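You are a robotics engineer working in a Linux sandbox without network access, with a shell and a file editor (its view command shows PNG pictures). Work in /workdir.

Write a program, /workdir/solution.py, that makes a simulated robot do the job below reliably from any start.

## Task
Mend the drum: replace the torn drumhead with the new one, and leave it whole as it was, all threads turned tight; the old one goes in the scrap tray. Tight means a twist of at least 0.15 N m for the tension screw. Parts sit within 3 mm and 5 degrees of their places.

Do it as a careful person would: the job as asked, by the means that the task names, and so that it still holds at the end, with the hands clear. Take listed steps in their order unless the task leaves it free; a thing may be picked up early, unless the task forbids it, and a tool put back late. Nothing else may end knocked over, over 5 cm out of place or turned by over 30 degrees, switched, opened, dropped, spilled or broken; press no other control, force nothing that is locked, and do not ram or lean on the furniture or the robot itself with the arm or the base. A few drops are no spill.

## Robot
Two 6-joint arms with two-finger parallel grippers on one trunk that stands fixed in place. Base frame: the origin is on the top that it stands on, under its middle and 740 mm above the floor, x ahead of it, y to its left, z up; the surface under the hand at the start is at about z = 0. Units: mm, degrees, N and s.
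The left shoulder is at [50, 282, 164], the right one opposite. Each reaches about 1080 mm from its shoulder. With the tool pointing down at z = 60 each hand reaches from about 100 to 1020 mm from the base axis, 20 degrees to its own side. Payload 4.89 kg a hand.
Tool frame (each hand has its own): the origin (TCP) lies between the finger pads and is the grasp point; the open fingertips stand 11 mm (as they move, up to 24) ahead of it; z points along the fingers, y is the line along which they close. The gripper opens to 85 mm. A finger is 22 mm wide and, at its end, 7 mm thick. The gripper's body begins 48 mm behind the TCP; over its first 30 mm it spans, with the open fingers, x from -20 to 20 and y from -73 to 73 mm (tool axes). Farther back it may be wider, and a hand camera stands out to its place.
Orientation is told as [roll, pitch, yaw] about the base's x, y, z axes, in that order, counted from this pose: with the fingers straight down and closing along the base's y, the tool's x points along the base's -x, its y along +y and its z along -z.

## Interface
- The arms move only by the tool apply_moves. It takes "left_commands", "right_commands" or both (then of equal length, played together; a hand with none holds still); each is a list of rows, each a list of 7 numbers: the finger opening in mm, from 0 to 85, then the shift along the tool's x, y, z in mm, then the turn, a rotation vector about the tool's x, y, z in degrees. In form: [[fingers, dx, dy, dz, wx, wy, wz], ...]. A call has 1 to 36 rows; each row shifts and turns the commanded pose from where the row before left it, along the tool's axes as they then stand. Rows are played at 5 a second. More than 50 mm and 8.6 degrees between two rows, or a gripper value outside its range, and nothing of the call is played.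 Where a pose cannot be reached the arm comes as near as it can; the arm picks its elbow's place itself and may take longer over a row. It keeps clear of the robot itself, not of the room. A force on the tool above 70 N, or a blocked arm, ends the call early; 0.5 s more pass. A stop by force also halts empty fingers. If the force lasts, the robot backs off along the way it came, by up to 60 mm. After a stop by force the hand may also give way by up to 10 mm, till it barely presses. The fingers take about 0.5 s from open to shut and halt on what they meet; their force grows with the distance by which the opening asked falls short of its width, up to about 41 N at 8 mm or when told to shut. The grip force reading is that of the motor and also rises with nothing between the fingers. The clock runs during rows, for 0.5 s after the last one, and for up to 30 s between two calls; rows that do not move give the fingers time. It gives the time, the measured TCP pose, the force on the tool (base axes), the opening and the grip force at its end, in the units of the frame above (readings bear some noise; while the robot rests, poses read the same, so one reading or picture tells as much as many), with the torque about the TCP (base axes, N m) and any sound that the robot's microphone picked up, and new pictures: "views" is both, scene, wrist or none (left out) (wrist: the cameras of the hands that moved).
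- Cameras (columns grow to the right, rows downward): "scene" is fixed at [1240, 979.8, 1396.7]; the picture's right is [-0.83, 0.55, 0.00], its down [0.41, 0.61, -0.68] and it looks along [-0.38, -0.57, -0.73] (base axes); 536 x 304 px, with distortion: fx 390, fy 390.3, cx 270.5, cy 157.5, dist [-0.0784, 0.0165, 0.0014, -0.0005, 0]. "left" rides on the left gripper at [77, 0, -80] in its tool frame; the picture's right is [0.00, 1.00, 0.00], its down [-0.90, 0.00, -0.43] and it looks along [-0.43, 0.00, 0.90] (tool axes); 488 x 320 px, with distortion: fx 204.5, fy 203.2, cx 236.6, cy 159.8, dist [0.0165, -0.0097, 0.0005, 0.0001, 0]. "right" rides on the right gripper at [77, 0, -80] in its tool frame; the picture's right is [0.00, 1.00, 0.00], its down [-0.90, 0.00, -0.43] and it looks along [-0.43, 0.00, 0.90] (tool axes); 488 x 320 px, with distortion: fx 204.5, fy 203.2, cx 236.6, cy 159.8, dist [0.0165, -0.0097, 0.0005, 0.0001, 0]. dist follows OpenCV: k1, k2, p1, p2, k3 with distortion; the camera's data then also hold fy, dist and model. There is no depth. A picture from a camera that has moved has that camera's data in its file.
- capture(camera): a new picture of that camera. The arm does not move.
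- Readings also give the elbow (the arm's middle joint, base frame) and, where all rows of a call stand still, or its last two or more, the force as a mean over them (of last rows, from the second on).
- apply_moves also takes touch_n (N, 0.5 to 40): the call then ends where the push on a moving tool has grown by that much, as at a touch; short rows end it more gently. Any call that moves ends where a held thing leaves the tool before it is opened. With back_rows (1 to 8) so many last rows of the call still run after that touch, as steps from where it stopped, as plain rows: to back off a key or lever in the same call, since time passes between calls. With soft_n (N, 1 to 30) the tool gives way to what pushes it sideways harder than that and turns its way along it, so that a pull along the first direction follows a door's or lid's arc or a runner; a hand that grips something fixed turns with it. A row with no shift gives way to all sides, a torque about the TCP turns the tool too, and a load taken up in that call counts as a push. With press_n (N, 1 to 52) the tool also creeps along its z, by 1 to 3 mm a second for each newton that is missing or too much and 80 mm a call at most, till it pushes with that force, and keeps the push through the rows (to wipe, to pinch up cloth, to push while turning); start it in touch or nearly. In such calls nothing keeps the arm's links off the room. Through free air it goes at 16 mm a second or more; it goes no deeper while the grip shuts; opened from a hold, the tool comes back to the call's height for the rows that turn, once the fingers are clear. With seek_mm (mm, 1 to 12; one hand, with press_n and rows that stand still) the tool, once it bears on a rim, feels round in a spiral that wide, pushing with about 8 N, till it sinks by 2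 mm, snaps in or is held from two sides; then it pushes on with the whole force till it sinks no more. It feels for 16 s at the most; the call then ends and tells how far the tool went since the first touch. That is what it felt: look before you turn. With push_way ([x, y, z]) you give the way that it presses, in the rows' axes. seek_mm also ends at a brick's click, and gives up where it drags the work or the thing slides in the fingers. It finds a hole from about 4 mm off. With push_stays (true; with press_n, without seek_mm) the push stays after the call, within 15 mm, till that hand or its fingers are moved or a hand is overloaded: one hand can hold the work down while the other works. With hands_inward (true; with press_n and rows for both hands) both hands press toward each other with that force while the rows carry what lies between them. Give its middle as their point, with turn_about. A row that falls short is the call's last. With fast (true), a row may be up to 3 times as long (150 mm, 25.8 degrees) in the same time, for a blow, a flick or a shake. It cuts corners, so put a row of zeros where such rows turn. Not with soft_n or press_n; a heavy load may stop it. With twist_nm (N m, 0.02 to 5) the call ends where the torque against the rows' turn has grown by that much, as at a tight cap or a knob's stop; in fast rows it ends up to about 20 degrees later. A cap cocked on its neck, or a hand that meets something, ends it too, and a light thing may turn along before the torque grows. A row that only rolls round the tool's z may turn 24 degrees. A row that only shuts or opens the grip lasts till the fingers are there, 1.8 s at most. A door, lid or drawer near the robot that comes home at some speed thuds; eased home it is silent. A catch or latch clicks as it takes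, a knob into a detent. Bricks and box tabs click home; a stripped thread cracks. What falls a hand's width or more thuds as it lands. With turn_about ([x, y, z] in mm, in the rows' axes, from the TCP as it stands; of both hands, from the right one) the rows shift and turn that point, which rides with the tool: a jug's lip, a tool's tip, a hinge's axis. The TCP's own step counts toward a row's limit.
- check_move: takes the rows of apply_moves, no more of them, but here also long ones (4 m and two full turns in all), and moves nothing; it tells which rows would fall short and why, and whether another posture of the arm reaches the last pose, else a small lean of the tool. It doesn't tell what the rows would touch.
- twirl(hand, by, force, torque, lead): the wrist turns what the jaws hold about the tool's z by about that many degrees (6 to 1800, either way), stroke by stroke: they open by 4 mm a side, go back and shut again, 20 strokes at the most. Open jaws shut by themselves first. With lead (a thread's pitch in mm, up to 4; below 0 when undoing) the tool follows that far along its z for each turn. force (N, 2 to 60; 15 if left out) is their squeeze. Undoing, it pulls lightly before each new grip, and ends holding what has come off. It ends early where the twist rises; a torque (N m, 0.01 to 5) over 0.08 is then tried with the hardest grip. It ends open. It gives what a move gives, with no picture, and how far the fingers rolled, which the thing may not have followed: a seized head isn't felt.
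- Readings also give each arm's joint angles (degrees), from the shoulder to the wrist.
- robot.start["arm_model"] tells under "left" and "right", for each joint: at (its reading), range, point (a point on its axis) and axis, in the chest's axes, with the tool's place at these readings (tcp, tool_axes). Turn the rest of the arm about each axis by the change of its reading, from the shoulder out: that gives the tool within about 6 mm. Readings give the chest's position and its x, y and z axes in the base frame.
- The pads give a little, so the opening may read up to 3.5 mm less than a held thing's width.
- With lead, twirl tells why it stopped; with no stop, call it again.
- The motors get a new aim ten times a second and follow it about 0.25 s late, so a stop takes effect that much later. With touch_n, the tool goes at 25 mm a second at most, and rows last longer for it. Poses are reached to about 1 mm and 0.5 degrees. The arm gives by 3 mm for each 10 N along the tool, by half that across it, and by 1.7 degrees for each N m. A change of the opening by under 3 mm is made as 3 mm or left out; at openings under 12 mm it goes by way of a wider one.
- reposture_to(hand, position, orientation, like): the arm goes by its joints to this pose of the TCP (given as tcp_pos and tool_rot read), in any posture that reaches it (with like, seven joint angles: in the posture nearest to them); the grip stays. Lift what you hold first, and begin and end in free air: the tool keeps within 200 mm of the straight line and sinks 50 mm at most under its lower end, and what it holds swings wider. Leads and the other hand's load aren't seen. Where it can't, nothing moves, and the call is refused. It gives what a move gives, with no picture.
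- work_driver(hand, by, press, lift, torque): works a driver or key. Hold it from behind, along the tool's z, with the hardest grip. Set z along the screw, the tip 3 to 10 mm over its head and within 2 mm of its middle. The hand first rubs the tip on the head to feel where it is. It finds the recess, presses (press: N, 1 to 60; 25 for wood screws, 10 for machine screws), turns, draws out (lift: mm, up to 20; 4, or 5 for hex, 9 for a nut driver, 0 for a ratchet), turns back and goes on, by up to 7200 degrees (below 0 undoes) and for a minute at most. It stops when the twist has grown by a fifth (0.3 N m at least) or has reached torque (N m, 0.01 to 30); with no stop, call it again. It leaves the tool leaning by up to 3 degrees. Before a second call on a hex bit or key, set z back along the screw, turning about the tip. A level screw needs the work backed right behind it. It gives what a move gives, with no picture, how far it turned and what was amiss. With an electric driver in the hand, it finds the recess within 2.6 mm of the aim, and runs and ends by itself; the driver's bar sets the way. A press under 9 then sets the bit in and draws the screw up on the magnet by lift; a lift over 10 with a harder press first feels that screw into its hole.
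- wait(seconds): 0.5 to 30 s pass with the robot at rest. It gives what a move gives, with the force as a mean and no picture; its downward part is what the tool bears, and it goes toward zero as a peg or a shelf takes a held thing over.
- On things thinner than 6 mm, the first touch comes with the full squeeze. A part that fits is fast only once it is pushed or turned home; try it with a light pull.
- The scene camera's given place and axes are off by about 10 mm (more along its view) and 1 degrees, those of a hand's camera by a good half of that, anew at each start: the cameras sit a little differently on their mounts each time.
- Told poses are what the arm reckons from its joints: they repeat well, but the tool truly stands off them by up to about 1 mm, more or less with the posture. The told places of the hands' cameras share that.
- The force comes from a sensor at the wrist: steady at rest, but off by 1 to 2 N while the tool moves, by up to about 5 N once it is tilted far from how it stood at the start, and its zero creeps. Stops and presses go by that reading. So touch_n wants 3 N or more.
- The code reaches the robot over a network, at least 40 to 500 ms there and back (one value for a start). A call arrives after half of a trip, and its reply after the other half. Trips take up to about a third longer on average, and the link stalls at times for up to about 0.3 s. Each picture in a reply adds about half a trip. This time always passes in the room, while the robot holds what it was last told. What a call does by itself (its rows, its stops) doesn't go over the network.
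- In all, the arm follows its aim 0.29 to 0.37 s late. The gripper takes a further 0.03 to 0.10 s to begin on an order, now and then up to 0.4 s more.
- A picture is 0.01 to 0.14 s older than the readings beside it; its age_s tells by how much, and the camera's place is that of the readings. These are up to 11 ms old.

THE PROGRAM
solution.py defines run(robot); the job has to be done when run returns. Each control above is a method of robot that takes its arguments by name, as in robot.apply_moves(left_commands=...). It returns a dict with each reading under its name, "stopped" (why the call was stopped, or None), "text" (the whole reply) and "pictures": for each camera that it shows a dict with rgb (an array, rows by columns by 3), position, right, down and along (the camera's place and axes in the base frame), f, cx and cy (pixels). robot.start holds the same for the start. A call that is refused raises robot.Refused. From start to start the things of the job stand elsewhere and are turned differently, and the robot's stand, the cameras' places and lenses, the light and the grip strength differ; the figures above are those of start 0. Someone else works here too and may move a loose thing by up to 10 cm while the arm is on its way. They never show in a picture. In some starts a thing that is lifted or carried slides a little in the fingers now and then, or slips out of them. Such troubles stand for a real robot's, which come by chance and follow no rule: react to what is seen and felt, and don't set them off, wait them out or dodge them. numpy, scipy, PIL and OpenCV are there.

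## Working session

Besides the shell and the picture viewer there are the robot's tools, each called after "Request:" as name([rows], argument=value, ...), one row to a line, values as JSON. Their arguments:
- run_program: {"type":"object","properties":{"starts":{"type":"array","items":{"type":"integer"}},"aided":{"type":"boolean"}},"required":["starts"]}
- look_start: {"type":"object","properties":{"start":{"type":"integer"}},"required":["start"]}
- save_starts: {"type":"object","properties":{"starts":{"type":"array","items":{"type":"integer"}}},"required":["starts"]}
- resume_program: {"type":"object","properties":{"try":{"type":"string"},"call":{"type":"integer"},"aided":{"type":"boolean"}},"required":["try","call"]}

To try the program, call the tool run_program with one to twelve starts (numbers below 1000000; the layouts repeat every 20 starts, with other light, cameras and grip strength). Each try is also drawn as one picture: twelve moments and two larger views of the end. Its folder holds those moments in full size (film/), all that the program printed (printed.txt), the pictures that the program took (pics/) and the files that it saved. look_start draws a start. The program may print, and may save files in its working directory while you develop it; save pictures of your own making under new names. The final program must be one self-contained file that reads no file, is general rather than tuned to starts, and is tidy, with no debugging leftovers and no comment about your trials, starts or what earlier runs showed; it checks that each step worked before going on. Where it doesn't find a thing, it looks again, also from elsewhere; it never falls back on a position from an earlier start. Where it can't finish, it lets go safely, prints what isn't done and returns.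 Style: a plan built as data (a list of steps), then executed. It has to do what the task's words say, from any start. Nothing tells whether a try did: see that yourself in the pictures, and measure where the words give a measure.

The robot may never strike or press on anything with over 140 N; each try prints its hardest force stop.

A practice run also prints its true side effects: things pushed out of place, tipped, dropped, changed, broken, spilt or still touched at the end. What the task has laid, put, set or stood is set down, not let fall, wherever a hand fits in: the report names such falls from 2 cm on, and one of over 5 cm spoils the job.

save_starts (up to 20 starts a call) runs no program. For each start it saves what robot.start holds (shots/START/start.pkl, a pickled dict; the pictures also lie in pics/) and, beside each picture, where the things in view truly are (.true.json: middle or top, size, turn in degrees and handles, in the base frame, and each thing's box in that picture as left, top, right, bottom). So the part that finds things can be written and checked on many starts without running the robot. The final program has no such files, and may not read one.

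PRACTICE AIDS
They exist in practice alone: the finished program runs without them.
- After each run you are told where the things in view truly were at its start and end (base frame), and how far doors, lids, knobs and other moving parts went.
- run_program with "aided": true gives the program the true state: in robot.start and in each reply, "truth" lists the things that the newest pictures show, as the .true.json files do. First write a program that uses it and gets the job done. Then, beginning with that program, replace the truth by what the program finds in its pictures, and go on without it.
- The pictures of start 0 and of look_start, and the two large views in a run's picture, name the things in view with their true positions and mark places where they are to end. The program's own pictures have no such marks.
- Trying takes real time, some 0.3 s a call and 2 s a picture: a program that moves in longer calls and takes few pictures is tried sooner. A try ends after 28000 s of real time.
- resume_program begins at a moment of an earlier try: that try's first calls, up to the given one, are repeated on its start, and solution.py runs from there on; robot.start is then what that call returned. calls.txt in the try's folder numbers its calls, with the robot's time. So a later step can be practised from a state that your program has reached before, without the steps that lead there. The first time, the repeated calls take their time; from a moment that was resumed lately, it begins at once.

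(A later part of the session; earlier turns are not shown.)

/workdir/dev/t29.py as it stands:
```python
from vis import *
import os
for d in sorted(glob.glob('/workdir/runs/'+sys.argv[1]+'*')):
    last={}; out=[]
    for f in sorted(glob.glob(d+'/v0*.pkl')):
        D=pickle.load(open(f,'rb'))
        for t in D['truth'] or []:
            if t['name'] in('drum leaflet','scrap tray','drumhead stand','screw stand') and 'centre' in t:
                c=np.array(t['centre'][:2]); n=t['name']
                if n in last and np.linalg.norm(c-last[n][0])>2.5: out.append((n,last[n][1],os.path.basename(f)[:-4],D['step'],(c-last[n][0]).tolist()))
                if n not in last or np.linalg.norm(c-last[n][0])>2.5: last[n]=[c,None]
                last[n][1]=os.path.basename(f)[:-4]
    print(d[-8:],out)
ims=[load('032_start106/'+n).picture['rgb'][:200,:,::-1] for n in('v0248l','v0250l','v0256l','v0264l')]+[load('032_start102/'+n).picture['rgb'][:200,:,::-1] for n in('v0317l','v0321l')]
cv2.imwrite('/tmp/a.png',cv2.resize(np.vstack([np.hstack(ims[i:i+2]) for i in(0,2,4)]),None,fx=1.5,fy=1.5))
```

```bash
cd /workdir && sed -n 421,1000p src/f_job.py
```

```text
                    inspected.append(brass)
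                    with contextlib.suppress(NoView):
                        best = max(best, self.inspect_screw(brass), key=BY_SCORE)
                    if best[0] > AGREES["fallen screw"] + 0.06:
                        return best[1:]
        if best[0] < AGREES["fallen screw"]:
            raise Trouble("the fallen screw was not found")
        return best[1:]

    def inspect_screw(self, near):
        """Look from three open sides at what may be a fallen screw. Gives the agreement, and how it lies."""
        arm, height, scene = self.nearest_hand(near), max(TRAVEL_HEIGHT, near[2] + 150), self.scene()
        neighbour = min((self.places[name] for name in ("drum", "new head")), key=lambda place: apart(place, near))
        views = [self.look(arm, near, height, bearing(neighbour - near) + turn).behind(scene) for turn in (-80, 0, 80)]
        spots = [brass for brass in self.stray_brass(views) if apart(brass, near) < 30]
        fits = [fallen_screw(views, posture, brass) for posture in PICKS for brass in spots[:2]]
        known = self.screw_tops() + [self.hole(j) for j in range(4)]
        fits = [fit for fit in fits if all(apart(fit[1], point) > 6 for point in known)]
        return max(fits, key=BY_SCORE, default=(0.0,))

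    def top_edges(self, above):
        """Points along the edges of all that stands on the table and is higher than that."""
        points = self.scene().points
        return points[points[:, 2] > above]

    def picking_room(self, arm, head, way, pick, edges):
        p = picking_pose(arm, head, way, pick)
        body = limbs(arm, p, pick.width + 12)
        if body is None or self.room(arm, self.aloft(arm, p)) < 2 or room_by_leaflet(body, self.places) < 2:
            return -100.0
        return room_for_hand(p, pick.width + 12, edges[np.linalg.norm(edges - head, axis=1) < 220])

    def parkers(self, k):
        """The hands that can stand a screw in its hole after taking it lying."""
        tip = hanging_tip(STOOD_UP_LEAN)
        rooms = {arm: self.room(arm, self.hole_pose(arm, self.hole_of[k], TUBE_TOP, tip)) for arm in self.arms}
        return [arm for arm in self.arms if rooms[arm] >= min(5.0, max(rooms.values()))]

    def choose_pick(self, k, head, way, posture):
        """The hand and the pick for a fallen screw: one that can stand it up, or else the plainest that has room."""
        def worth(choice):
            arm, pick = choice
            effort = np.abs([pick.along, pick.short, wrap(pick.turn, 90), pick.roll, pick.slant]) @ [4, 10, 6, 10, 2]
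            effort = effort if posture is LYING_SCREW else -4 * pick.slant
            failures = sum(apart(head, point) < 30 and pick[:4] == old[:4] for point, old in self.failed_picks)
            failures += sum(apart(head, point) < 30 and pick[:3] == old[:3] for point, old in self.failed_picks)
            return min(self.picking_room(arm, head, way, pick, edges), 6.0) - effort / 100 - 2 * failures

        edges = self.top_edges(head[2] - 5)
        best = max(((arm, STANDING_UP) for arm in self.parkers(k)), key=worth)
        if posture is not LYING_SCREW or worth(best) < 1:
            best = max(itertools.product(self.arms, PICKS[posture]), key=worth)
        if worth(best) < -25:
            raise Trouble("no hand has room at the fallen screw")
        return best

    def pick_up_screw(self, k, head, way, posture):
        """Take a fallen screw. Unless the hand can then stand it up, it is laid down where there is more room."""
        if gaps_on_table(head, self.places)["tray"] < 80:
            self.measure(self.nearest_hand(head), "tray")
        arm, pick = self.choose_pick(k, head, way, posture)
        p = picking_pose(arm, head, way, pick)
        self.holder = arm
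        self.failed_picks.append((head, pick))
        self.stow(self.other(arm))
        self.approach(arm, raised(p, p[2] + 14), pick.width + 12)
        if not arm.go(p if posture is STANDING_SCREW else raised(p, p[2] - 5), step=GENTLY, touch_n=4):
            arm.shift([0, 0, 1.5])
        arm.grasp("screw", pick.width / 4, 30.0)
        self.screws[k], self.tip = "hand", None
        if not arm.shift([0, 0, 40], step=5, touch_n=GUARD):
            arm.shift(22 * heading(bearing(head - self.places["drum"])) - 2 * UP, step=3)
            if not arm.shift([0, 0, 40], step=5, touch_n=GUARD):
                raise Trouble("the screw is caught where it lies")
        self.failed_picks.pop()
        if posture is UPENDED_SCREW:
            pick = TOPPLING if pick.slant else pick
        elif posture is STANDING_SCREW:
            self.tip = self.find_tip(arm)
        elif pick == STANDING_UP:
            self.tip = self.find_tip(arm, STOOD_UP_LEAN)
        if self.tip is None:
            self.lay_screw_down(k, pick)

    def lay_screw_down(self, k, pick):
        """Lower the held screw onto the bare table, turned so that it can be stood up from there."""
        def room(point, way):
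            now = self.picking_room(arm, point, way, pick, edges)
            if now < 5:
                return now - 100
            return min(now, max(min(self.picking_room(parker, point, way + turn, STANDING_UP, edges)
                                    for turn in (-15, 15)) for parker in parkers))

        arm, parkers, edges = self.holder, self.parkers(k), self.top_edges(0)
        points = [np.array([x, y, 12.5]) for x in np.arange(300, 630, 25) for y in np.arange(-480, 500, 25)]
        gaps = np.array([min(*gaps_on_table(point, self.places).values(), 80) for point in points])
        costs = np.array([apart(point, self.places["stand"]) for point in points]) - 10 * gaps
        best = (-100.0,)
        for index, way in itertools.product(np.argsort(costs)[:40], range(0, 360, 30)):
            best = max(best, (room(points[index], way), index, way))
            if best[0] > 12:
                break
        if best[0] < -95:
            raise Trouble("there is no free place for the screw")
        p = picking_pose(arm, points[best[1]], best[2], pick)
        self.approach(arm, raised(p, p[2] + SCREW_LENGTH))
        arm.go(raised(p, p[2] - 8), step=GENTLY, touch_n=4)
        arm.fingers(arm.opening + 14)
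        self.screws[k] = "astray"

    # ------------------------------------------------------------ putting screws in

    def put_in_screw(self, k):
        self.take_out_screw(k)
        j = self.hole_of[k]

        def room(arm):
            return min(self.upright_room(arm, self.lug(k), SCREW_GRIP), self.upright_room(arm, self.hole(j), PARKED_TOP), 30.0)

        arm = max(self.arms, key=room)
        self.measure_stand(arm, j)
        self.holder, self.screws[k], self.tip = arm, "astray", None
        self.approach(arm, self.hole_pose(arm, j, PARKED_TOP - SCREW_LENGTH, hanging_tip(0)), SCREW_OPENING)
        self.grip_screw(arm)
        self.screws[k] = "hand"
        arm.shift([0, 0, 45], step=10)
        self.start_screw(arm, k)

    def find_shell(self, arm):
        """The place of the shell under the hoop: by its screws, or else by how the hoop was laid on it."""
        view = self.measure(arm, "drum")
        shell = self.places["drum"] + self.hoop_offset
        heads = [SCREW.put(LUGS[k], self.tops[k]) for k, where in self.screws.items() if where == "drum"]
        return refine([view], sum(heads, Shape(period=90)), shell)[0] if len(heads) > 1 else shell

    def start_screw(self, arm, k):
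        """Bring the held screw through its ear into its lug, and turn it in by one turn."""
        self.tip = self.find_tip(arm)
        if self.tip is None or lean_of(self.tip):
            raise Trouble("the screw hangs askew in the fingers")
        lug = spot(self.find_shell(arm), LUGS[k])
        yaw = arm.mid_yaw(lug) + STROKE / 2
        self.approach(arm, tip_pose(self.tip, at(self.lug(k), EAR_TOP + 14), yaw))
        unloaded = arm.rest()
        lug += self.feel_in(arm, self.lug(k), LUG_TOP + 14, 4) / 2
        through_ear = arm.aim
        if not any(self.try_thread(arm, lug + offset, yaw, unloaded) for offset in ROUND_ABOUT[:7]):
            arm.go(raised(arm.aim, through_ear[2]), through_ear, step=3)
            self.tip = None
            raise Trouble("the screw does not find its thread")
        self.screws[k], self.tops[k] = "drum", LOOSE_TOP
        unloaded = self.regrip(arm, pose(at(point_of(arm.pose, self.tip), SCREW_GRIP), yaw))
        self.turn(arm, k, -STROKE, twist_nm=0.1)
        if not self.holds_fast(arm, unloaded):
            self.screws[k], self.tip = "hand", None
            raise Trouble("the screw has not taken the thread")
        arm.fingers(SCREW_OPENING)

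    def try_thread(self, arm, point, yaw, unloaded):
        """Set the held screw down at a point, let the lug's mouth centre it, and turn it. True if it has caught."""
        clear = at(point_of(arm.aim, self.tip), LUG_TOP + 5)
        arm.go(tip_pose(self.tip, clear, arm.aim[5]), tip_pose(self.tip, clear, yaw))
        short = self.touch_down(arm, point, LOOSE_TOP - SCREW_LENGTH - 2)
        if short < -2:
            return False
        if short > 3:
            self.play({arm: [arm.aim] * 6}, press_n=4, soft_n=1)
            arm.trust_readings(1.0)
        arm.go(tip_pose(self.tip, point_of(arm.aim, self.tip), yaw - 60), press_n=4)
        arm.trust_readings(1.0)
        return self.holds_fast(arm, unloaded)

    def run_screw_down(self, k, step=23.5, twist=0.1):
        """Turn a screw in until it bears on the hoop. Gives the hand, and the pose at which its strokes begin."""
        arm = max(self.arms, key=lambda arm: min(self.upright_room(arm, self.lug(k), SCREW_GRIP), 30.0))
        start = self.over_screw(arm, k, -1)
        self.grip_screw(arm)
        for _ in range(10):
            if not self.turn(arm, k, -STROKE, step, twist_nm=twist):
                arm.fingers(SCREW_OPENING)
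                return arm, start
            self.regrip(arm, start)
        raise Trouble("the screw turns without going down")

    def tighten_screw(self, k):
        arm, start = self.run_screw_down(k, 12.0, 0.08)
        arm.roll(start[5])
        arm.rest()
        unloaded = arm.twist
        self.grip_screw(arm)
        for _ in range(40):
            self.turn(arm, k, -2.5 if arm.twist - unloaded > 0.06 else -4.0)
            if arm.twist - unloaded > TIGHT:
                return arm.fingers(SCREW_OPENING)
        raise Trouble("the screw does not get tight")

    # ------------------------------------------------------------ the hoop

    def hoop_pose(self, arm, hold, place, z, tilt=LEVEL):
        """The pose in which the fingers straddle the hoop's wall between two ears."""
        out, frame = place[2] + hold.angle, turned([*tilt, 0])
        tips = at(place, z) + frame @ (HOOP_WALL * heading(out) + HOOP_GRIP * UP)
        rot = frame @ axes(pose(tips, out + hold.turn)) @ turned([0, hold.slant, 0])
        return arm.fit(pose_from(tips - FINGERTIP * rot[:, 2], rot, out + hold.turn))

    def hoop_room(self, arm, hold, *stations):
        """The room that a hand has for carrying the hoop from one station (place, height, tilt) to another."""
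        poses, load = [self.hoop_pose(arm, hold, *station) for station in stations], hoop_load(hold)
        room = min(self.room(arm, q) for q in np.linspace(poses[0], self.aloft(arm, poses[0], load), 4))
        if room < 0:
            return room
        start = self.drawn_clear(arm, poses[0], load)
        passed = [start] + [q for p in poses[1:] for q in np.linspace(p, self.aloft(arm, p, load), 4)]
        room = min(room, *(self.room(arm, q, load) for q in passed))
        return room if room < 0 or len(poses) == 1 or self.way(arm, start, poses[-1], load) else 0.0

    def choose_hoop_hold(self, *stations, holds=None):
        """The hand and the hold with most room for carrying the hoop, and that room."""
        holds = holds or itertools.product(self.arms, PLAIN_HOLDS)
        choices = [(arm, hold, min(self.hoop_room(arm, hold, *stations), 25.0)) for arm, hold in holds]
        return max(choices, key=lambda choice: choice[2])

    def holds_on_fallen_hoop(self, station):
        """The hands and holds that best take the hoop as it lies: clear of other things, and not leaning much."""
        def worth(choice):
            arm, hold = choice
            p = self.hoop_pose(arm, hold, *station)
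            room = min(room_for_hand(p, HOOP_OPENING, edges[np.linalg.norm(edges - p[:3], axis=1) < 200]), 8.0)
            room = min(room, self.hoop_room(arm, hold, station)) if room > -5 else room
            return room - (np.hypot(*p[3:5]) + 0.5 * abs(hold.slant) + abs(wrap(hold.angle - 45, 90))) / 40

        edges = self.top_edges(0)
        ranked = sorted(((worth(choice), choice) for choice in itertools.product(self.arms, ALL_HOLDS)), key=lambda pair: -pair[0])
        if ranked[0][0] < -5:
            raise Trouble("no hand has room at the fallen hoop")
        return [choice for value, choice in ranked[:10] if value > ranked[0][0] - 1]

    def grip_hoop(self, arm, hold, *station):
        self.stow(self.other(arm))
        p = self.hoop_pose(arm, hold, *station)
        self.approach(arm, p - np.r_[25 * axes(p)[:, 2], 0, 0, 0], HOOP_OPENING)
        if not arm.go(p, touch_n=GUARD) and np.linalg.norm(arm.pose[:3] - p[:3]) > 4:
            raise Trouble("the fingers met something at the hoop")
        arm.settle(arm.aim)
        arm.grasp("hoop", 1.5, 8.0)

    def clearing_shift(self, station):
        """How the hoop must be drawn aside so that it catches under no lug and no head's rim when it is lifted."""
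        points, shift = LOOSE_HOOP.put(*station).points, np.zeros(3)
        eaves = [("drum", 108, RIM_ON_DRUM)] + [("new head", 93, RIM_ON_STAND)] * (self.new_head == "stand")
        for name, radius, height in eaves:
            below = points[points[:, 2] < height + 3, :2] - self.places[name][:2]
            overlap = radius - np.linalg.norm(below, axis=1).min(initial=radius)
            shift += overlap * heading(bearing(station[0] - self.places[name]))
        return shift

    def lift_hoop(self, arm, hold, *station):
        self.grip_hoop(arm, hold, *station)
        arm.load = hoop_load(hold)
        self.holder, self.hold, self.hoop = arm, hold, "hand"
        aside = arm.aim + np.r_[self.clearing_shift(station) + 5 * UP, 0, 0, 0]
        arm.go(aside, raised(aside, aside[2] + 25), step=5)
        arm.go(self.aloft(arm, arm.aim, arm.load), self.drawn_clear(arm, arm.aim, arm.load))

    def lower_hoop(self, arm, z):
        """Lower the held hoop until it rests. Gives how much higher than z that is."""
        rest = self.hoop_pose(arm, self.hold, self.patch, z)[2]
        if arm.go(raised(arm.aim, min(arm.aim[2], rest + 24)), touch_n=GUARD):
            arm.go(raised(arm.aim, rest - 5), step=GENTLY, touch_n=GUARD)
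        return arm.pose[2] - rest

    def free_patch(self, station, holds=None):
        """A patch of the table for the hoop that looks bare, with a hand and a hold that bring it there."""
        source, at_source = station[0], self.choose_hoop_hold(station, holds=holds)[2]
        points = [np.array([x, y, 0.0]) for x in np.arange(200, 640, 15) for y in np.arange(-600, 600, 15)]
        gaps = np.array([min(*gaps_on_table(point, self.places).values(), 130) for point in points])
        cramped = [max(0, *(290 - apart(point, arm.base) for arm in self.arms)) for point in points]
        costs = 0.2 * np.array(cramped) + 0.01 * np.array([apart(point, source) for point in points]) - gaps
        tried, seen = [], []
        for index in np.argsort(costs):
            point = points[index]
            if gaps[index] < 100 or any(apart(point, other) < 25 for other in tried):
                continue
            tried.append(point)
            best = (None, None, -np.inf)
            for turn in (0, -45, 45, -90, 90) + (-135, 135, 180) * bool(holds):
                place = at(point, source[2] + turn)
                best = max(best, (*self.choose_hoop_hold(station, (place, 0.0), holds=holds), place), key=lambda way: way[2])
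                if best[2] > min(15, at_source - 1):
                    break
            arm, hold, room, place = best
            if room > min(6, at_source - 1):
                seen.append((clutter(self.look(arm, point, 260), point, 100), place, arm, hold))
            if len(seen) > 2 or seen and seen[-1][0] < 0.004:
                break
        if not seen:
            raise Trouble("there is no free place for the hoop")
        return min(seen, key=BY_SCORE)[1:]

    def lay_hoop_aside(self):
        """Bring the hoop to a free patch of the table from wherever it is."""
        moves = {"drum": self.take_hoop_off, "hand": self.set_hoop_down, "astray": self.look_for_hoop}
        for _ in range(6):
            if self.hoop == "table":
                return
            moves[self.hoop]()
        raise Trouble("the hoop does not stay on the table")

    def take_hoop_off(self):
        self.patch, arm, hold = self.free_patch((self.places["drum"], HOOP_ON_DRUM))
        self.measure(arm, "drum")
        self.lift_hoop(arm, hold, self.places["drum"], HOOP_ON_DRUM)

    def set_hoop_down(self):
        arm = self.holder
        self.travel(arm, self.hoop_pose(arm, self.hold, self.patch, 0.0))
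        self.lower_hoop(arm, 0.0)
        arm.fingers(HOOP_OPENING)
        self.hoop, self.places["hoop"] = "astray", self.patch
        self.measure(arm, "hoop")
        self.hoop = "table"

    def look_for_hoop(self):
        """Find the fallen hoop, and pick it up unless it lies flat and clear of everything."""
        shape, station = self.locate("hoop", (LOOSE_HOOP, UPTURNED_HOOP), (self.places["drum"], HOOP_ON_DRUM))
        if shape is UPTURNED_HOOP:
            raise Trouble("the hoop lies upside down")
        clear = min(gaps_on_table(station[0], self.places).values()) > 100
        if clear and station[1] < 5 and np.hypot(*station[2]) < 4 and self.way_back()[2] > 6:
            self.hoop = "table"
        else:
            self.patch, arm, hold = self.free_patch(station, self.holds_on_fallen_hoop(station))
            self.lift_hoop(arm, hold, *station)

    def way_back(self):
        """The hand, the hold and the room for bringing the hoop from the table to the drum, and its place as held."""
        best = (None, None, -np.inf)
        for turn in (0, 90, -90, 180):
            drum = self.places["drum"]
            place = at(self.places["hoop"], drum[2] + wrap(self.places["hoop"][2] - drum[2], 90) + turn)
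            best = max(best, (*self.choose_hoop_hold((place, 0.0), (drum, HOOP_ON_DRUM)), place), key=lambda way: way[2])
            if best[2] > 15:
                break
        return best

    def check_hold(self, arm):
        """See from the ear under the camera how the hoop has turned in the fingers."""
        view, now = self.view(arm), arm.pose
        out = now[5] - self.hold.turn
        place = at(now[:3] - HOOP_WALL * heading(out), out - self.hold.angle)
        ear = min((spot(place, lug) for lug in LUGS), key=lambda point: apart(point, view.camera()[0]))
        agreement, seen = pinpoint(view, EAR, ear, now[2] - FINGERTIP - HOOP_GRIP - 1)
        if agreement < 0.4 or abs(apart(seen, place) - apart(ear, place)) > 4:
            raise Trouble("the hoop hangs askew in the fingers")
        self.hold = self.hold._replace(angle=self.hold.angle - wrap(bearing(seen - place) - bearing(ear - place)))

    def put_hoop_back(self):
        self.lay_hoop_aside()
        arm, hold, _, self.places["hoop"] = self.way_back()
        view = self.measure(arm, "drum")
        head = self.places["drum"]
        shell = refine([view], (LUG_TOPS + wall(85, RIM_ON_DRUM, HOOP_ON_DRUM + 9)).repeating(90), head)[0]
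        goal = at(shell + 0.3 * (head - shell), shell[2])
        self.hoop, self.patch = "astray", self.places["hoop"]
        self.measure(arm, "hoop")
        if apart(self.places["hoop"], self.patch) > 15:
            raise Trouble("the hoop has been moved")
        self.patch = self.places["hoop"]
        self.lift_hoop(arm, hold, self.patch, 0.0)
        self.travel(arm, self.hoop_pose(arm, hold, goal, HOOP_ON_DRUM))
        self.check_hold(arm)
        above = self.hoop_pose(arm, self.hold, goal, HOOP_ON_DRUM + 24)
        self.approach(arm, above)
        for offset in ROUND_ABOUT[:7]:
            arm.go(above + np.r_[offset, 0, 0, 0])
            if -4 < self.lower_hoop(arm, HOOP_ON_DRUM) < 6:
                break
            arm.go(raised(arm.aim, above[2]))
        else:
            raise Trouble("the hoop does not go down over the head")
        arm.fingers(HOOP_OPENING)
        self.hoop, self.places["hoop"] = "astray", goal
        self.find(arm, "hoop", HOOP.put([0, 0, 0], HOOP_ON_DRUM) + DOT.put([0, 0, 0], RIM_ON_DRUM))
        if max(apart(spot(self.places["hoop"], lug), spot(shell, lug)) for lug in LUGS) > 3:
            raise Trouble("the hoop's ears are not over the lugs")
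        self.hoop, self.places["drum"], self.hoop_offset = "drum", self.places["hoop"], shell - self.places["hoop"]

    # ------------------------------------------------------------ the drumheads

    def forces(self):
        self.play({arm: [arm.aim] * 3 for arm in self.arms})
        return np.array([arm.force for arm in self.arms])

    def squeeze(self, unloaded, line):
        left, right = (self.forces() - unloaded) @ heading(line)
        return (left - right) / 2

    def carry(self, start, end, turn=0.0, step=25.0, **options):
        """Move both hands as one, so that the point between them goes from start to end."""
        count = int(np.ceil(max((np.linalg.norm(end - start) + np.radians(abs(turn)) * 110) / step, abs(turn) / 5, 1)))
        paths = {arm: [] for arm in self.arms}
        for share, arm in itertools.product(np.linspace(0, 1, count + 1)[1:], self.arms):
            rot = turned([0, 0, share * turn])
            point = start + share * (end - start) + rot @ (arm.aim[:3] - start)
            paths[arm].append(pose_from(point, rot @ axes(arm.aim), arm.aim[5] + share * turn))
        return self.play(paths, **options)

    def spread(self, line, by):
        self.together({arm: arm.aim + np.r_[-arm.side * by * heading(line), 0, 0, 0] for arm in self.arms}, step=2.0)

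    def lift_head(self, point, line, slants):
        """Take a drumhead's rim between the two hands and lift it."""
        poses = {arm: arm.fit(clasp_pose(arm, point, point[2], line, slants[arm], 8.0)) for arm in self.arms}
        self.stow(self.left)
        for arm in (self.right, self.left):
            self.travel(arm, poses[arm], CLASP_OPENING)
        if not self.together(poses, touch_n=GUARD):
            raise Trouble("a hand met something beside the drumhead")
        for arm in self.arms:
            arm.settle(poses[arm])
        unloaded = self.forces()
        self.spread(line, -9.5)
        for _ in range(8):
            if self.squeeze(unloaded, line) > 7:
                break
            self.spread(line, -1.0)
        else:
            raise Trouble("the drumhead is not between the hands")
        self.carry(point, at(point, CARRY_HEIGHT), step=8)
        if self.squeeze(unloaded, line) < 3:
            raise Trouble("the drumhead has left the hands")

    def release_head(self, line):
        self.spread(line, 8.0)
        self.together({arm: self.aloft(arm, arm.aim) for arm in self.arms}, step=20)
        for arm in self.arms:
            arm.trust_readings(1.0)

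    def scrap_old_head(self):
        self.measure(self.left, "tray")
        tray = self.places["tray"]
        if self.old_head == "drum":
            self.measure(self.right, "drum")
            source = at(self.places["drum"], RIM_ON_DRUM)
        else:
            source = at(*self.locate("old head", [HEAD], (tray, RIM_IN_TRAY))[1][:2])
        if apart(source, tray) > 20 or source[2] > TRAY_TOP:
            target = at(tray, RIM_IN_TRAY + 2)
            slants = list(itertools.product((0, 10, -10), (0, 10, -10), (0, -180)))
            first, last, slants = plan_clasp(self.arms, self.places, source, target, slants, tray[2] + 45)
            self.old_head, self.places["old head"] = "astray", at(source, 0)
            self.lift_head(source, first, slants)
            self.places["old head"] = at(tray, 0)
            self.carry(at(source, CARRY_HEIGHT), at(target, CARRY_HEIGHT), last - first)
            self.carry(at(target, CARRY_HEIGHT), target, touch_n=GUARD)
            self.release_head(last)
        self.find(self.left, "old head", HEAD.put([0, 0, 0], RIM_IN_TRAY))
        if apart(self.places["old head"], tray) > 20:
            raise Trouble("the old head does not lie in the tray")
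        self.old_head = "tray"

    def seat_new_head(self):
        if self.new_head == "stand":
            self.measure(self.right, "drum")
            self.measure(self.right, "new head")
            source = at(self.places["new head"], RIM_ON_STAND)
        else:
            source = at(*self.locate("loose head", [HEAD + DOT], (self.places["drum"], RIM_ON_DRUM))[1][:2])
        shell = self.places["drum"]
        target, above = at(shell, RIM_ON_DRUM), at(shell, RIM_ON_DRUM + 24)
        slants = list(itertools.product((0, 10, -10, 20, -20), (0, 10, -10), (-180,)))
        first, last, slants = plan_clasp(self.arms, self.places, source, target, slants)
        self.new_head, self.places["loose head"] = "astray", at(source, 0)
        self.lift_head(source, first, slants)
        self.places["loose head"] = at(shell, 0)
        self.carry(at(source, CARRY_HEIGHT), at(target, CARRY_HEIGHT), last - first)
        self.carry(at(target, CARRY_HEIGHT), above)
        for _ in range(3):
            agreement, _, seen = search(self.view(self.right), DOT, at(target, 0), 10, above[2])
            if agreement < 0.6 or apart(seen, target) < 0.7:
                break
            self.carry(at(seen, above[2]), above)
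        self.carry(above, at(target, RIM_ON_DRUM - 1), step=2)
        self.release_head(last)
        self.find(self.right, "loose head", (HEAD + DOT).put([0, 0, 0], RIM_ON_DRUM))
        if apart(self.places["loose head"], shell) > 3:
            raise Trouble("the new head is not centred on the shell")
        self.new_head = "drum"

    # ------------------------------------------------------------ setbacks and the end

    def clear_hands(self):
        for arm in self.arms:
            self.stow(arm)

    def recover(self):
        """After a setback, bring the hands up. They let go of all but a free part that comes along."""
        for arm in self.arms:
            arm.trust_readings(1.0)
            clear = raised(arm.aim, max(arm.aim[2], TRAVEL_HEIGHT - 30))
            carries = arm.holds and "hand" in (self.hoop, *self.screws.values())
            if not (carries and arm.go(clear, step=3, touch_n=4)):
                if arm.grip == 0:
                    arm.fingers(arm.opening + 14)
                arm.go(clear, step=20)
        if self.holder and not self.holder.holds:
            self.screws = {k: "astray" if where == "hand" else where for k, where in self.screws.items()}
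            if self.hoop == "hand":
                middle = point_of(self.holder.aim, hoop_load(self.hold).mean(axis=0))
                self.hoop, self.places["hoop"] = "astray", at(middle, self.patch[2])

    def give_up(self):
        """Set down whatever is still held, and bring the hands up."""
        self.recover()
        for arm in self.arms:
            if arm.holds:
                arm.go(raised(arm.aim, FINGERTIP + 2), step=3, touch_n=4)
                arm.fingers(arm.opening + 14)
        self.recover()


def hoop_load(hold):
    """Points round the held hoop, in the tool's axes."""
    points = np.array([0.0, np.sign(hold.turn) * HOOP_WALL, HOOP_GRIP - 10]) + 90 * heading(np.arange(0, 360, 20))
    return points @ turned([0, hold.slant, 0]) + FINGERTIP * UP


def clutter(view, point, radius):
    """The share of a round patch of the table in which a picture shows edges."""
    offsets = np.arange(-radius - 12, radius + 13, 3.0)
    flat, covered = view.from_above(point[0] + offsets, point[1] + offsets, 0)
    inside = covered & (np.hypot(*np.meshgrid(offsets, offsets)) < radius)
    grey = np.log(flat.mean(2) + 8)
    detail = np.abs(ndimage.gaussian_filter(grey, 1) - ndimage.gaussian_filter(grey, 3))
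    return (detail[inside] > 0.07).mean() if inside.mean() > 0.3 else 1.0


CROSSWISE = (0, 2, 1, 3)
PLAN = [
    ("find the things", Job.survey),
    ("bring the drum within reach", Job.draw_drum_near),
    *((f"take out screw {k + 1}", Job.take_out_screw, k) for k in CROSSWISE),
    ("lay the hoop aside", Job.lay_hoop_aside),
    ("put the torn head in the scrap tray", Job.scrap_old_head),
    ("seat the new head", Job.seat_new_head),
    ("put the hoop back", Job.put_hoop_back),
    *((f"put in screw {k + 1}", Job.put_in_screw, k) for k in CROSSWISE),
    *((f"run screw {k + 1} down", Job.run_screw_down, k) for k in CROSSWISE),
    *((f"tighten screw {k + 1}", Job.tighten_screw, k) for k in CROSSWISE),
    ("slide the drum back", Job.slide_drum_back),
    ("clear the hands", Job.clear_hands),
]
ATTEMPTS = 5


def attempt(job, name, action, *arguments):
    """Do one step, trying again after a setback. False if it could not be done."""
    for count in range(ATTEMPTS):
        try:
            if count:
                job.recover()
            action(job, *arguments)
            return True
        except (Trouble, job.robot.Refused) as trouble:
            print(f"{name}: {trouble}")
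    return False


def run(robot):
    job = Job(robot)
    for index, step in enumerate(PLAN):
        if not attempt(job, *step):
            attempt(job, "let go", Job.give_up)
            print("Not done:", "; ".join(name for name, *_ in PLAN[index:]))
            return
    print("The drum is mended.")
```

```bash
cd /workdir && cat res.py src/dev.py v/exp_drop.py && ls runs | tail -20 && awk 'length>120 {print FILENAME": "FNR": "length}' src/[a-z]_*.py
```

```text
"""res.py RUN 'step' [experiment.py]: build solution.py that goes on from that step; prints the call number"""
import sys,glob,pickle,base64,subprocess,numpy as np
run,step=sys.argv[1:3]
f=glob.glob(f'runs/{run}/state_*{step.replace(" ","_")}*.pkl'); assert len(f)==1,f
d=pickle.load(open(f[0],'rb')); name=f[0].split('state_')[1][:-4].replace('_',' ')
def plain(x):
    if isinstance(x,np.ndarray): return f'np.array({x.tolist()})'
    if isinstance(x,dict): return '{'+','.join(f'{k!r}:{plain(v)}' for k,v in x.items())+'}'
    if isinstance(x,(tuple,list)): return '('+''.join(plain(v)+',' for v in x)+')'
    if isinstance(x,np.generic): return repr(x.item())
    return repr(x)
open('v/resume.py','w').write(f'''
_init=Job.__init__
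def init(self,robot):
    _init(self,robot); self.__dict__.update({plain(d['state'])})
    self.holder=getattr(self,self.holder) if self.holder else None
    for a,m in zip(self.arms,{plain(d['mounts'])}): self.mounts[a][:]=m
    robot.n={d['n']}
Job.__init__=init
PLAN=PLAN[[s[0] for s in PLAN].index({name!r}):]
''')
subprocess.run(['./mk.sh','src/dev.py',*sys.argv[3:],'v/resume.py']); print('call',d['n'])

# ---- development hooks
import pickle, time, traceback
TRUTH={}
class Spy:
    def __init__(s,robot):
        s.r=robot; s.start=robot.start; s.Refused=robot.Refused; s.n=0; s.last=robot.start; s.note(robot.start); s.log=open('log.txt','w'); s.k=0
    def note(s,r):
        new={}
        for t in r.get('truth') or []:
            if 'centre' in t: new.setdefault(t['name'],[]).append(t)
        TRUTH.update(new)
    def say(s,*a): print(*a,file=s.log,flush=True)
    def apply_moves(s,**k):
        L=s.last=s.r.apply_moves(**k); s.n+=1
        ex=[l.replace('the force on the tool changed by as much as was asked','TOUCH').split('; the commanded')[0][:200] for l in L['text'].split('\n') if not l.startswith(('left_','right_','chest','time')) and 'joints allow' not in l and 'so far' not in l]
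        for h in('left','right'):
            if h+'_commands' in k:
                s.say(f"#{s.n} t={L['time_s']} {h[0]}",L[h+'_tcp_pos'],L[h+'_tool_rot'],'F',L.get(h+'_mean force',L[h+'_contact_force']),'T',L[h+'_torque'],'o',L[h+'_opening'],L[h+'_grasp_force'],{a:b for a,b in k.items() if 'commands' not in a} or '',*[('!! ' if 'TOUCH' not in e and 'torque grew' not in e else '')+e for e in ex])
        return L
    def capture(s,camera):
        r=s.r.capture(camera=camera); s.n+=1; s.note(r); s.pic=r
        return r
def r1(a): return np.round(np.asarray(a,float),1).tolist()
_view=Bench.view
def view(self,arm):
    v=_view(self,arm); S=self.robot; name=f'v{S.n:04d}{arm.name[0]}'
    state={k:getattr(self,k,None) for k in('screws','tops','tip','patch','hole_of','hoop','old_head','new_head','places')}
    pickle.dump(dict(pic=v.picture,truth=S.pic.get('truth'),mount=v.mount.copy(),state=state,aim=arm.aim,pose=arm.pose,step=getattr(S,'step','')),open(name+'.pkl','wb'))
    S.say(f'#{S.n} view',name,[(t['name'].split()[-1][-4:] if 'head' not in t['name'] else t['name'][:3],t['centre'],t['yaw'],t['tilt']) for t in S.pic.get('truth') or [] if 'centre' in t and 'leaf' not in t['name'] and t['name']!='drumhead stand'])
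    return v
Bench.view=view
_search=search
def search(view,shape,near,reach,lift=0.0):
    f=_search(view,shape,near,reach,lift)
    if reach in(8,10,150): SPY.say('   fit',reach,round(f[0],2),round(f[1],2),r1(f[2]),'was',r1(near))
    return f
_pin=pinpoint
def pinpoint(view,shape,near,lift=0.0):
    f=_pin(view,shape,near,lift); SPY.say('   pin',len(shape.points),round(f[0],2),r1(f[1][:2]),'off',r1(f[1][:2]-near[:2])); return f
_cal=calibrate
def calibrate(views,marks,starts):
    r=_cal(views,marks,starts); SPY.say('   calibrated',round(r,2),r1(views[0].mount),len(starts)); return r
_pc=plan_clasp
def plan_clasp(*a,**k):
    r=_pc(*a,**k); SPY.say('   clasp',r[0],r[1],list(r[2].values())); return r
_cp=Job.choose_pick
def cp(self,k,head,way,up):
    arm,p=_cp(self,k,head,way,up); SPY.say('   PICK',r1(head),round(way),posture(up),arm.name,tuple(p),'room',round(self.picking_room(arm,head,way,p,self.top_edges(head[2]-5)),1)); return arm,p
Job.choose_pick=cp
_is=Job.inspect_screw
def ins(self,brass):
    r=_is(self,brass); SPY.say('   INSPECT',r1(brass),'->',round(r[0],2),*([r1(r[1]),round(r[2]),posture(r[3])] if len(r)>1 else []),'TRUE',fallen(SPY.pic.get('truth'))); return r
Job.inspect_screw=ins
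def posture(s): return {LYING_SCREW:'lying',UPENDED_SCREW:'upended',STANDING_SCREW:'standing'}[s]
def fallen(truth): return [(t['centre'],t['yaw'],t['tilt']) for t in truth or [] if 'screw' in t['name'] and 'stand' not in t['name'] and 'centre' in t and (t['tilt']>12 or min(abs(t['centre'][2]-z) for z in(41,94,99))>3)]
_ftip=Job.find_tip
def ftip(self,*a):
    t=_ftip(self,*a); SPY.say('   TIP',None if t is None else (r1(t),round(lean_of(t)))); return t
Job.find_tip=ftip
_attempt=attempt
def attempt(job,name,action,*a):
    S=job.robot; S.step=name; S.say('== STEP',name,'call',S.n,{k:r1(v) for k,v in job.places.items()} if 'reach' in name else '')
    pickle.dump(dict(n=S.n,state={k:(getattr(v,'name',v) if k=='holder' else v) for k,v in job.__dict__.items() if k not in('robot','reply','left','right','arms','mounts','failed_picks','hold')},mounts=[job.mounts[x] for x in job.arms]),open('state_'+name.replace(' ','_')+'.pkl','wb'))
    def act(job,*a):
        try: action(job,*a)
        except Exception as e: S.say('!! TROUBLE',repr(e)); raise
    return _attempt(job,name,act,*a)
_run=run
def run(robot):
    global SPY
    SPY=Spy(robot); t0=time.process_time()
    try: _run(SPY)
    except Exception: traceback.print_exc(); SPY.say('!! CRASH',traceback.format_exc())
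    print('time',SPY.last['time_s'],'calls',SPY.n,'cpu',round(time.process_time()-t0))
_locate=Job.locate
def centre_of(lie): return at(lie[0],lie[1])+turned([*lie[2],0])@[0,0,10.5]
def true_hoop(): return [(t['centre'],t['yaw'],t['tilt']) for t in TRUTH.get('drum hoop',[])]
def locate(self,name,shapes,scene):
    sh,lie=_locate(self,name,shapes,scene); SPY.say('   LOCATED',name,'upturned' if sh is UPTURNED_HOOP else '',r1(centre_of(lie)),'yaw',round(lie[0][2]),'tilt',r1(lie[2]),round(np.hypot(*lie[2])),'TRUE',true_hoop()); return sh,lie
Job.locate=locate
_bl=best_lie
def best_lie(views,shape,starts):
    r=_bl(views,shape,starts); SPY.say('   lie',len(shape.points),round(r[0],2),r1(centre_of(r[1])),r1(r[1][2])); return r
_lh=Job.lift_hoop
def lh(self,arm,hold,*st):
    SPY.say('   HOLD',arm.name,tuple(hold),'pose',r1(self.hoop_pose(arm,hold,*st)),'patch',r1(self.patch),'aside',r1(self.clearing_shift(st))); return _lh(self,arm,hold,*st)
Job.lift_hoop=lh

def drop_one(job,k,kind):
    P=job.places; S=job.robot
    rng=np.random.default_rng(int(abs(P['drum'][0]*1000))%100000+7*kind+k)
    j=job.hole_of[k]; straight=hanging_tip(0)
    arm=max(job.arms,key=lambda a:min(job.upright_room(a,job.lug(k),SCREW_GRIP),job.upright_room(a,job.hole(j),PARKED_TOP),30.0))
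    job.measure_stand(arm,j)
    job.holder,job.screws[k],job.tip=arm,'astray',None
    job.approach(arm,job.hole_pose(arm,j,PARKED_TOP-SCREW_LENGTH,straight),SCREW_OPENING)
    job.grip_screw(arm); arm.shift([0,0,45],step=10)
    if kind==0: p=at(job.hole(j),rng.uniform(150,230))+rng.uniform(6,25)*heading(rng.uniform(0,360))
    elif kind==1: p=at(job.hole(j)+rng.uniform(.2,.6)*(at(P['drum'],0)-job.hole(j)),230)
    else: p=at(P['drum'],230)+rng.uniform(0,70)*heading(rng.uniform(0,360))
    arm.go(raised(arm.aim,p[2])); arm.go(arm.fit(pose(p,arm.aim[5])) if kind else pose(p,arm.aim[5]))
    arm.fingers(40,4); S.say('!! dropped',k,kind,r1(p))
def again(job,k): job.take_out_screw(k)
PLAN=PLAN[:4]
for n,(k,kind) in enumerate(((0,0),(2,2),(0,1))): PLAN+=[(f'drop {n}',drop_one,k,kind),(f'recover {n}',again,k)]
034_start129
035_start121
035_start128
035_start135
035_start138
036_start140
036_start141
036_start143
036_start148
036_start155
036_start158
037_start143
038_start143
039_start146
039_start149
039_start153
039_start157
039_start161
039_start163
040_start146
src/c_vision.py: 300: 123
src/e_bench.py: 113: 125
src/f_job.py: 147: 123
src/f_job.py: 164: 133
src/f_job.py: 317: 122
src/f_job.py: 538: 127
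src/f_job.py: 653: 131
src/f_job.py: 708: 125
src/f_job.py: 761: 121
```

```bash
cd /workdir && grep -E '^!!|LOCATED|HOLD|PICK|INSPECT|TIP|== STEP' runs/040_start146/log.txt | cut -c1-220; python res.py 039_start153 'recover 1' v/exp_drop.py
```

```text
== STEP recover 0 call 139 
   INSPECT [432.0, 91.0, 10.0] -> 0.56 [434.0, 82.8, 54.5] 0 standing TRUE [([428.0, 93.0, 31.0], -54.0, 25)]
   PICK [434.0, 82.8, 54.5] 0 standing left (0, 0, 25, 30, 0, 0) room 13.1
   TIP None
   INSPECT [639.0, 418.0, 10.0] -> 0.59 [637.5, 411.9, 17.2] 169 lying TRUE [([612.0, 416.0, 9.0], 65.0, 79)]
   PICK [637.5, 411.9, 17.2] 169 lying left (0, 0, 25, 180, 0, 45) room 44.6
   TIP ([36.4, 1.2, 64.1], 37)
== STEP drop 1 call 230 
!! dropped 2 2 [489.8, -82.3, 230.0]
== STEP recover 1 call 241 
   INSPECT [504.0, -155.0, 112.0] -> 0.64 [505.8, -154.2, 109.8] 0 upended TRUE [([507.0, -154.0, 135.0], 151.0, 180)]
   PICK [505.8, -154.2, 109.8] 0 upended left (0, 0, 25, 90, 0, 45) room -1.7
   INSPECT [633.0, 427.0, 10.0] -> 0.66 [630.0, 423.4, 15.7] 61 lying TRUE [([643.0, 446.0, 9.0], -25.0, 79)]
   PICK [630.0, 423.4, 15.7] 61 lying left (0, 0, 25, 180, 0, 45) room 20.6
   TIP ([33.0, 1.3, 65.4], 34)
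== STEP drop 2 call 348 
!! dropped 0 1 [456.0, 32.7, 230.0]
== STEP recover 2 call 358 
   INSPECT [351.0, -125.0, 10.0] -> 0.57 [350.2, -125.4, 15.8] 236 lying TRUE [([337.0, -146.0, 9.0], -28.0, 79)]
   PICK [350.2, -125.4, 15.8] 236 lying left (0, 0, 25, 0, 0, 40) room 21.1
   INSPECT [624.0, 424.0, 10.0] -> 0.67 [622.4, 422.7, 15.2] 57 lying TRUE [([636.0, 444.0, 9.0], 158.0, 79)]
   PICK [622.4, 422.7, 15.2] 57 lying left (0, 0, 25, 180, 0, 45) room 19.5
!! TROUBLE Trouble('what the left hand held has left its fingers')
   INSPECT [627.0, 433.0, 10.0] -> 0.65 [625.4, 429.1, 15.2] 56 lying TRUE [([640.0, 450.0, 9.0], 159.0, 79)]
   PICK [625.4, 429.1, 15.2] 56 lying left (0, 0, 25, 180, 0, 45) room 20.5
   TIP ([35.1, 1.7, 64.6], 36)
call 237
```

Request:
resume_program(try="039_start153", call=237, aided=true)

```text
start 153: the program ran to its end; ended at 1212 s after 286 calls; force stops 0; side effects: none; picture: runs/041_start153/film.png
truly, at the start (base frame, mm): small drum middle [592.0, -119.0, 50.0], turned 97.0 degrees; new drumhead middle [416.0, -329.0, 40.0], turned 94.0 degrees; drum hoop middle [592.0, -119.0, 102.0], turned 97.0 degrees; tension screw middle [516.0, -59.0, 94.0], turned 97.0 degrees; tension screw middle [532.0, -194.0, 94.0], turned 97.0 degrees; tension screw middle [667.0, -178.0, 94.0], turned 97.0 degrees; tension screw middle [651.0, -43.0, 94.0], turned 97.0 degrees; torn drumhead middle [592.0, -119.0, 92.0], turned 97.0 degrees; scrap tray top [454.0, 298.0, 5.0], turned 97.0 degrees; drumhead stand middle [416.0, -329.0, 24.0], turned 94.0 degrees; screw stand middle [524.0, 74.0, 23.0], turned 101.0 degrees; scrap tray middle [454.0, 298.0, 14.0], turned 97.0 degrees; drum leaflet middle [200.0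, -75.0, 133.0], turned 90.0 degrees
truly, at the end (base frame, mm): small drum middle [592.0, -119.0, 50.0], turned 96.0 degrees; new drumhead middle [416.0, -329.0, 40.0], turned 94.0 degrees; drum hoop middle [592.0, -119.0, 102.0], turned 96.0 degrees; tension screw middle [501.0, 70.0, 41.0], turned -107.0 degrees; tension screw middle [532.0, -194.0, 94.0], turned 96.0 degrees; tension screw middle [453.0, 61.0, 41.0], turned 56.0 degrees; tension screw middle [652.0, -44.0, 94.0], turned 96.0 degrees; torn drumhead middle [592.0, -119.0, 92.0], turned 96.0 degrees; scrap tray top [454.0, 298.0, 5.0], turned 97.0 degrees; screw stand middle [524.0, 75.0, 23.0], turned 101.0 degrees; scrap tray middle [454.0, 298.0, 14.0], turned 97.0 degrees; drum leaflet middle [204.0, -77.0, 133.0], turned 91.0 degrees; drumhead stand middle [416.0, -329.0, 24.0], turned 94.0 degrees
recover 2: the right hand met something on its way down
The drum is mended.
time 1212.0 calls 523 cpu 50
```

```bash
cd /workdir && grep -E '^!!|LOCATED|HOLD|PICK|INSPECT|TIP|== STEP' runs/041_start153/log.txt | cut -c1-220; python dev/t29.py 041 | cut -c1-200| head; python res.py 039_start163 'recover 0' v/exp_drop.py
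```

```text
== STEP recover 1 call 237 
   INSPECT [567.0, -188.0, 112.0] -> 0.85 [562.8, -183.3, 162.6] 0 standing TRUE [([564.0, -184.0, 135.0], -34.0, 0)]
   PICK [562.8, -183.3, 162.6] 0 standing left (0, 0, 25, 0, 0, 0) room 100.0
   TIP ([-1.1, -0.6, 76.0], 0)
== STEP drop 2 call 276 
!! dropped 0 1 [534.7, -46.1, 230.0]
== STEP recover 2 call 286 
   INSPECT [522.0, 52.0, 10.0] -> 0.45 [527.1, 55.1, 19.7] 226 lying TRUE [([509.0, 37.0, 12.0], 127.0, 73)]
   INSPECT [453.0, 307.0, 10.0] -> 0.38 [442.2, 316.8, 14.6] -87 lying TRUE [([509.0, 37.0, 12.0], 127.0, 73)]
   INSPECT [459.0, 265.0, 10.0] -> 0.0 TRUE [([509.0, 37.0, 12.0], 127.0, 73)]
   INSPECT [501.0, -332.0, 10.0] -> 0.0 TRUE [([509.0, 37.0, 12.0], 127.0, 73)]
   INSPECT [738.0, -161.0, 10.0] -> 0.0 TRUE [([509.0, 37.0, 12.0], 127.0, 73)]
   INSPECT [738.0, -131.0, 10.0] -> 0.0 TRUE [([509.0, 37.0, 12.0], 127.0, 73)]
   PICK [527.1, 55.1, 19.7] 226 lying right (0, 10, 17, 90, 0, 20) room -3.3
!! TROUBLE Trouble('the right hand met something on its way down')
   INSPECT [522.0, 52.0, 10.0] -> 0.47 [527.2, 55.6, 20.5] 226 lying TRUE [([510.0, 38.0, 12.0], 127.0, 73)]
   INSPECT [495.0, -302.0, 10.0] -> 0.0 TRUE [([510.0, 38.0, 12.0], 127.0, 73)]
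   INSPECT [453.0, 310.0, 10.0] -> 0.38 [440.5, 316.6, 12.3] -84 lying TRUE [([510.0, 38.0, 12.0], 127.0, 73)]
   INSPECT [459.0, 268.0, 10.0] -> 0.0 TRUE [([510.0, 38.0, 12.0], 127.0, 73)]
   INSPECT [498.0, -332.0, 10.0] -> 0.0 TRUE [([510.0, 38.0, 12.0], 127.0, 73)]
   INSPECT [738.0, -170.0, 10.0] -> 0.0 TRUE [([510.0, 38.0, 12.0], 127.0, 73)]
   PICK [527.2, 55.6, 20.5] 226 lying left (37, 0, 5, 0, 10, 40) room 0.4
   INSPECT [609.0, 391.0, 10.0] -> 0.54 [611.2, 386.5, 16.1] 109 lying TRUE [([604.0, 412.0, 8.0], 29.0, 80)]
   PICK [611.2, 386.5, 16.1] 109 lying left (0, 0, 25, 180, 0, 45) room 18.5
   TIP ([37.0, 0.5, 63.9], 38)
start153 [('drum leaflet', 'v0440l', 'v0446l', 'recover 2', [4.0, -2.0])]
call 158
```

Request:
resume_program(try="039_start163", call=158, aided=true)

```text
start 163: the program ran to its end; ended at 707 s after 143 calls; force stops 0; side effects: none; picture: runs/042_start163/film.png
truly, at the start (base frame, mm): small drum middle [468.0, -37.0, 50.0], turned 86.0 degrees; new drumhead middle [429.0, -341.0, 40.0], turned 72.0 degrees; drum hoop middle [468.0, -37.0, 102.0], turned 86.0 degrees; tension screw middle [405.0, 36.0, 94.0], turned 86.0 degrees; tension screw middle [395.0, -99.0, 94.0], turned 86.0 degrees; tension screw middle [531.0, -109.0, 94.0], turned 86.0 degrees; tension screw middle [541.0, 26.0, 94.0], turned 86.0 degrees; torn drumhead middle [468.0, -37.0, 92.0], turned 86.0 degrees; scrap tray top [448.0, 269.0, 5.0], turned 87.0 degrees; scrap tray middle [448.0, 269.0, 14.0], turned 87.0 degrees; screw stand middle [532.0, 112.0, 23.0], turned 86.0 degrees; drumhead stand middle [429.0, -341.0, 24.0], turned 72.0 degrees
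truly, at the end (base frame, mm): small drum middle [470.0, -34.0, 50.0], turned 86.0 degrees; new drumhead middle [429.0, -341.0, 40.0], turned 72.0 degrees; drum hoop middle [470.0, -34.0, 102.0], turned 86.0 degrees; tension screw middle [407.0, 38.0, 94.0], turned 86.0 degrees; tension screw middle [510.0, 114.0, 41.0], turned -117.0 degrees; tension screw middle [534.0, -106.0, 94.0], turned 86.0 degrees; tension screw middle [179.0, 167.0, 8.0], turned -116.0 degrees; torn drumhead middle [470.0, -34.0, 92.0], turned 86.0 degrees; scrap tray top [448.0, 269.0, 5.0], turned 87.0 degrees; drum leaflet middle [222.0, -66.0, 133.0], turned 85.0 degrees; scrap tray middle [448.0, 269.0, 14.0], turned 87.0 degrees; drumhead stand middle [429.0, -341.0, 24.0], turned 72.0 degrees; screw stand middle [534.0, 113.0, 23.0], turned 86.0 degrees
recover 0: the screw is not between the fingers
recover 0: the left arm has no clear way
recover 0: the left arm has no clear way
recover 0: the left arm has no clear way
recover 0: the left arm has no clear way
Not done: recover 0; drop 1; recover 1; drop 2; recover 2
time 707.0 calls 301 cpu 25
```

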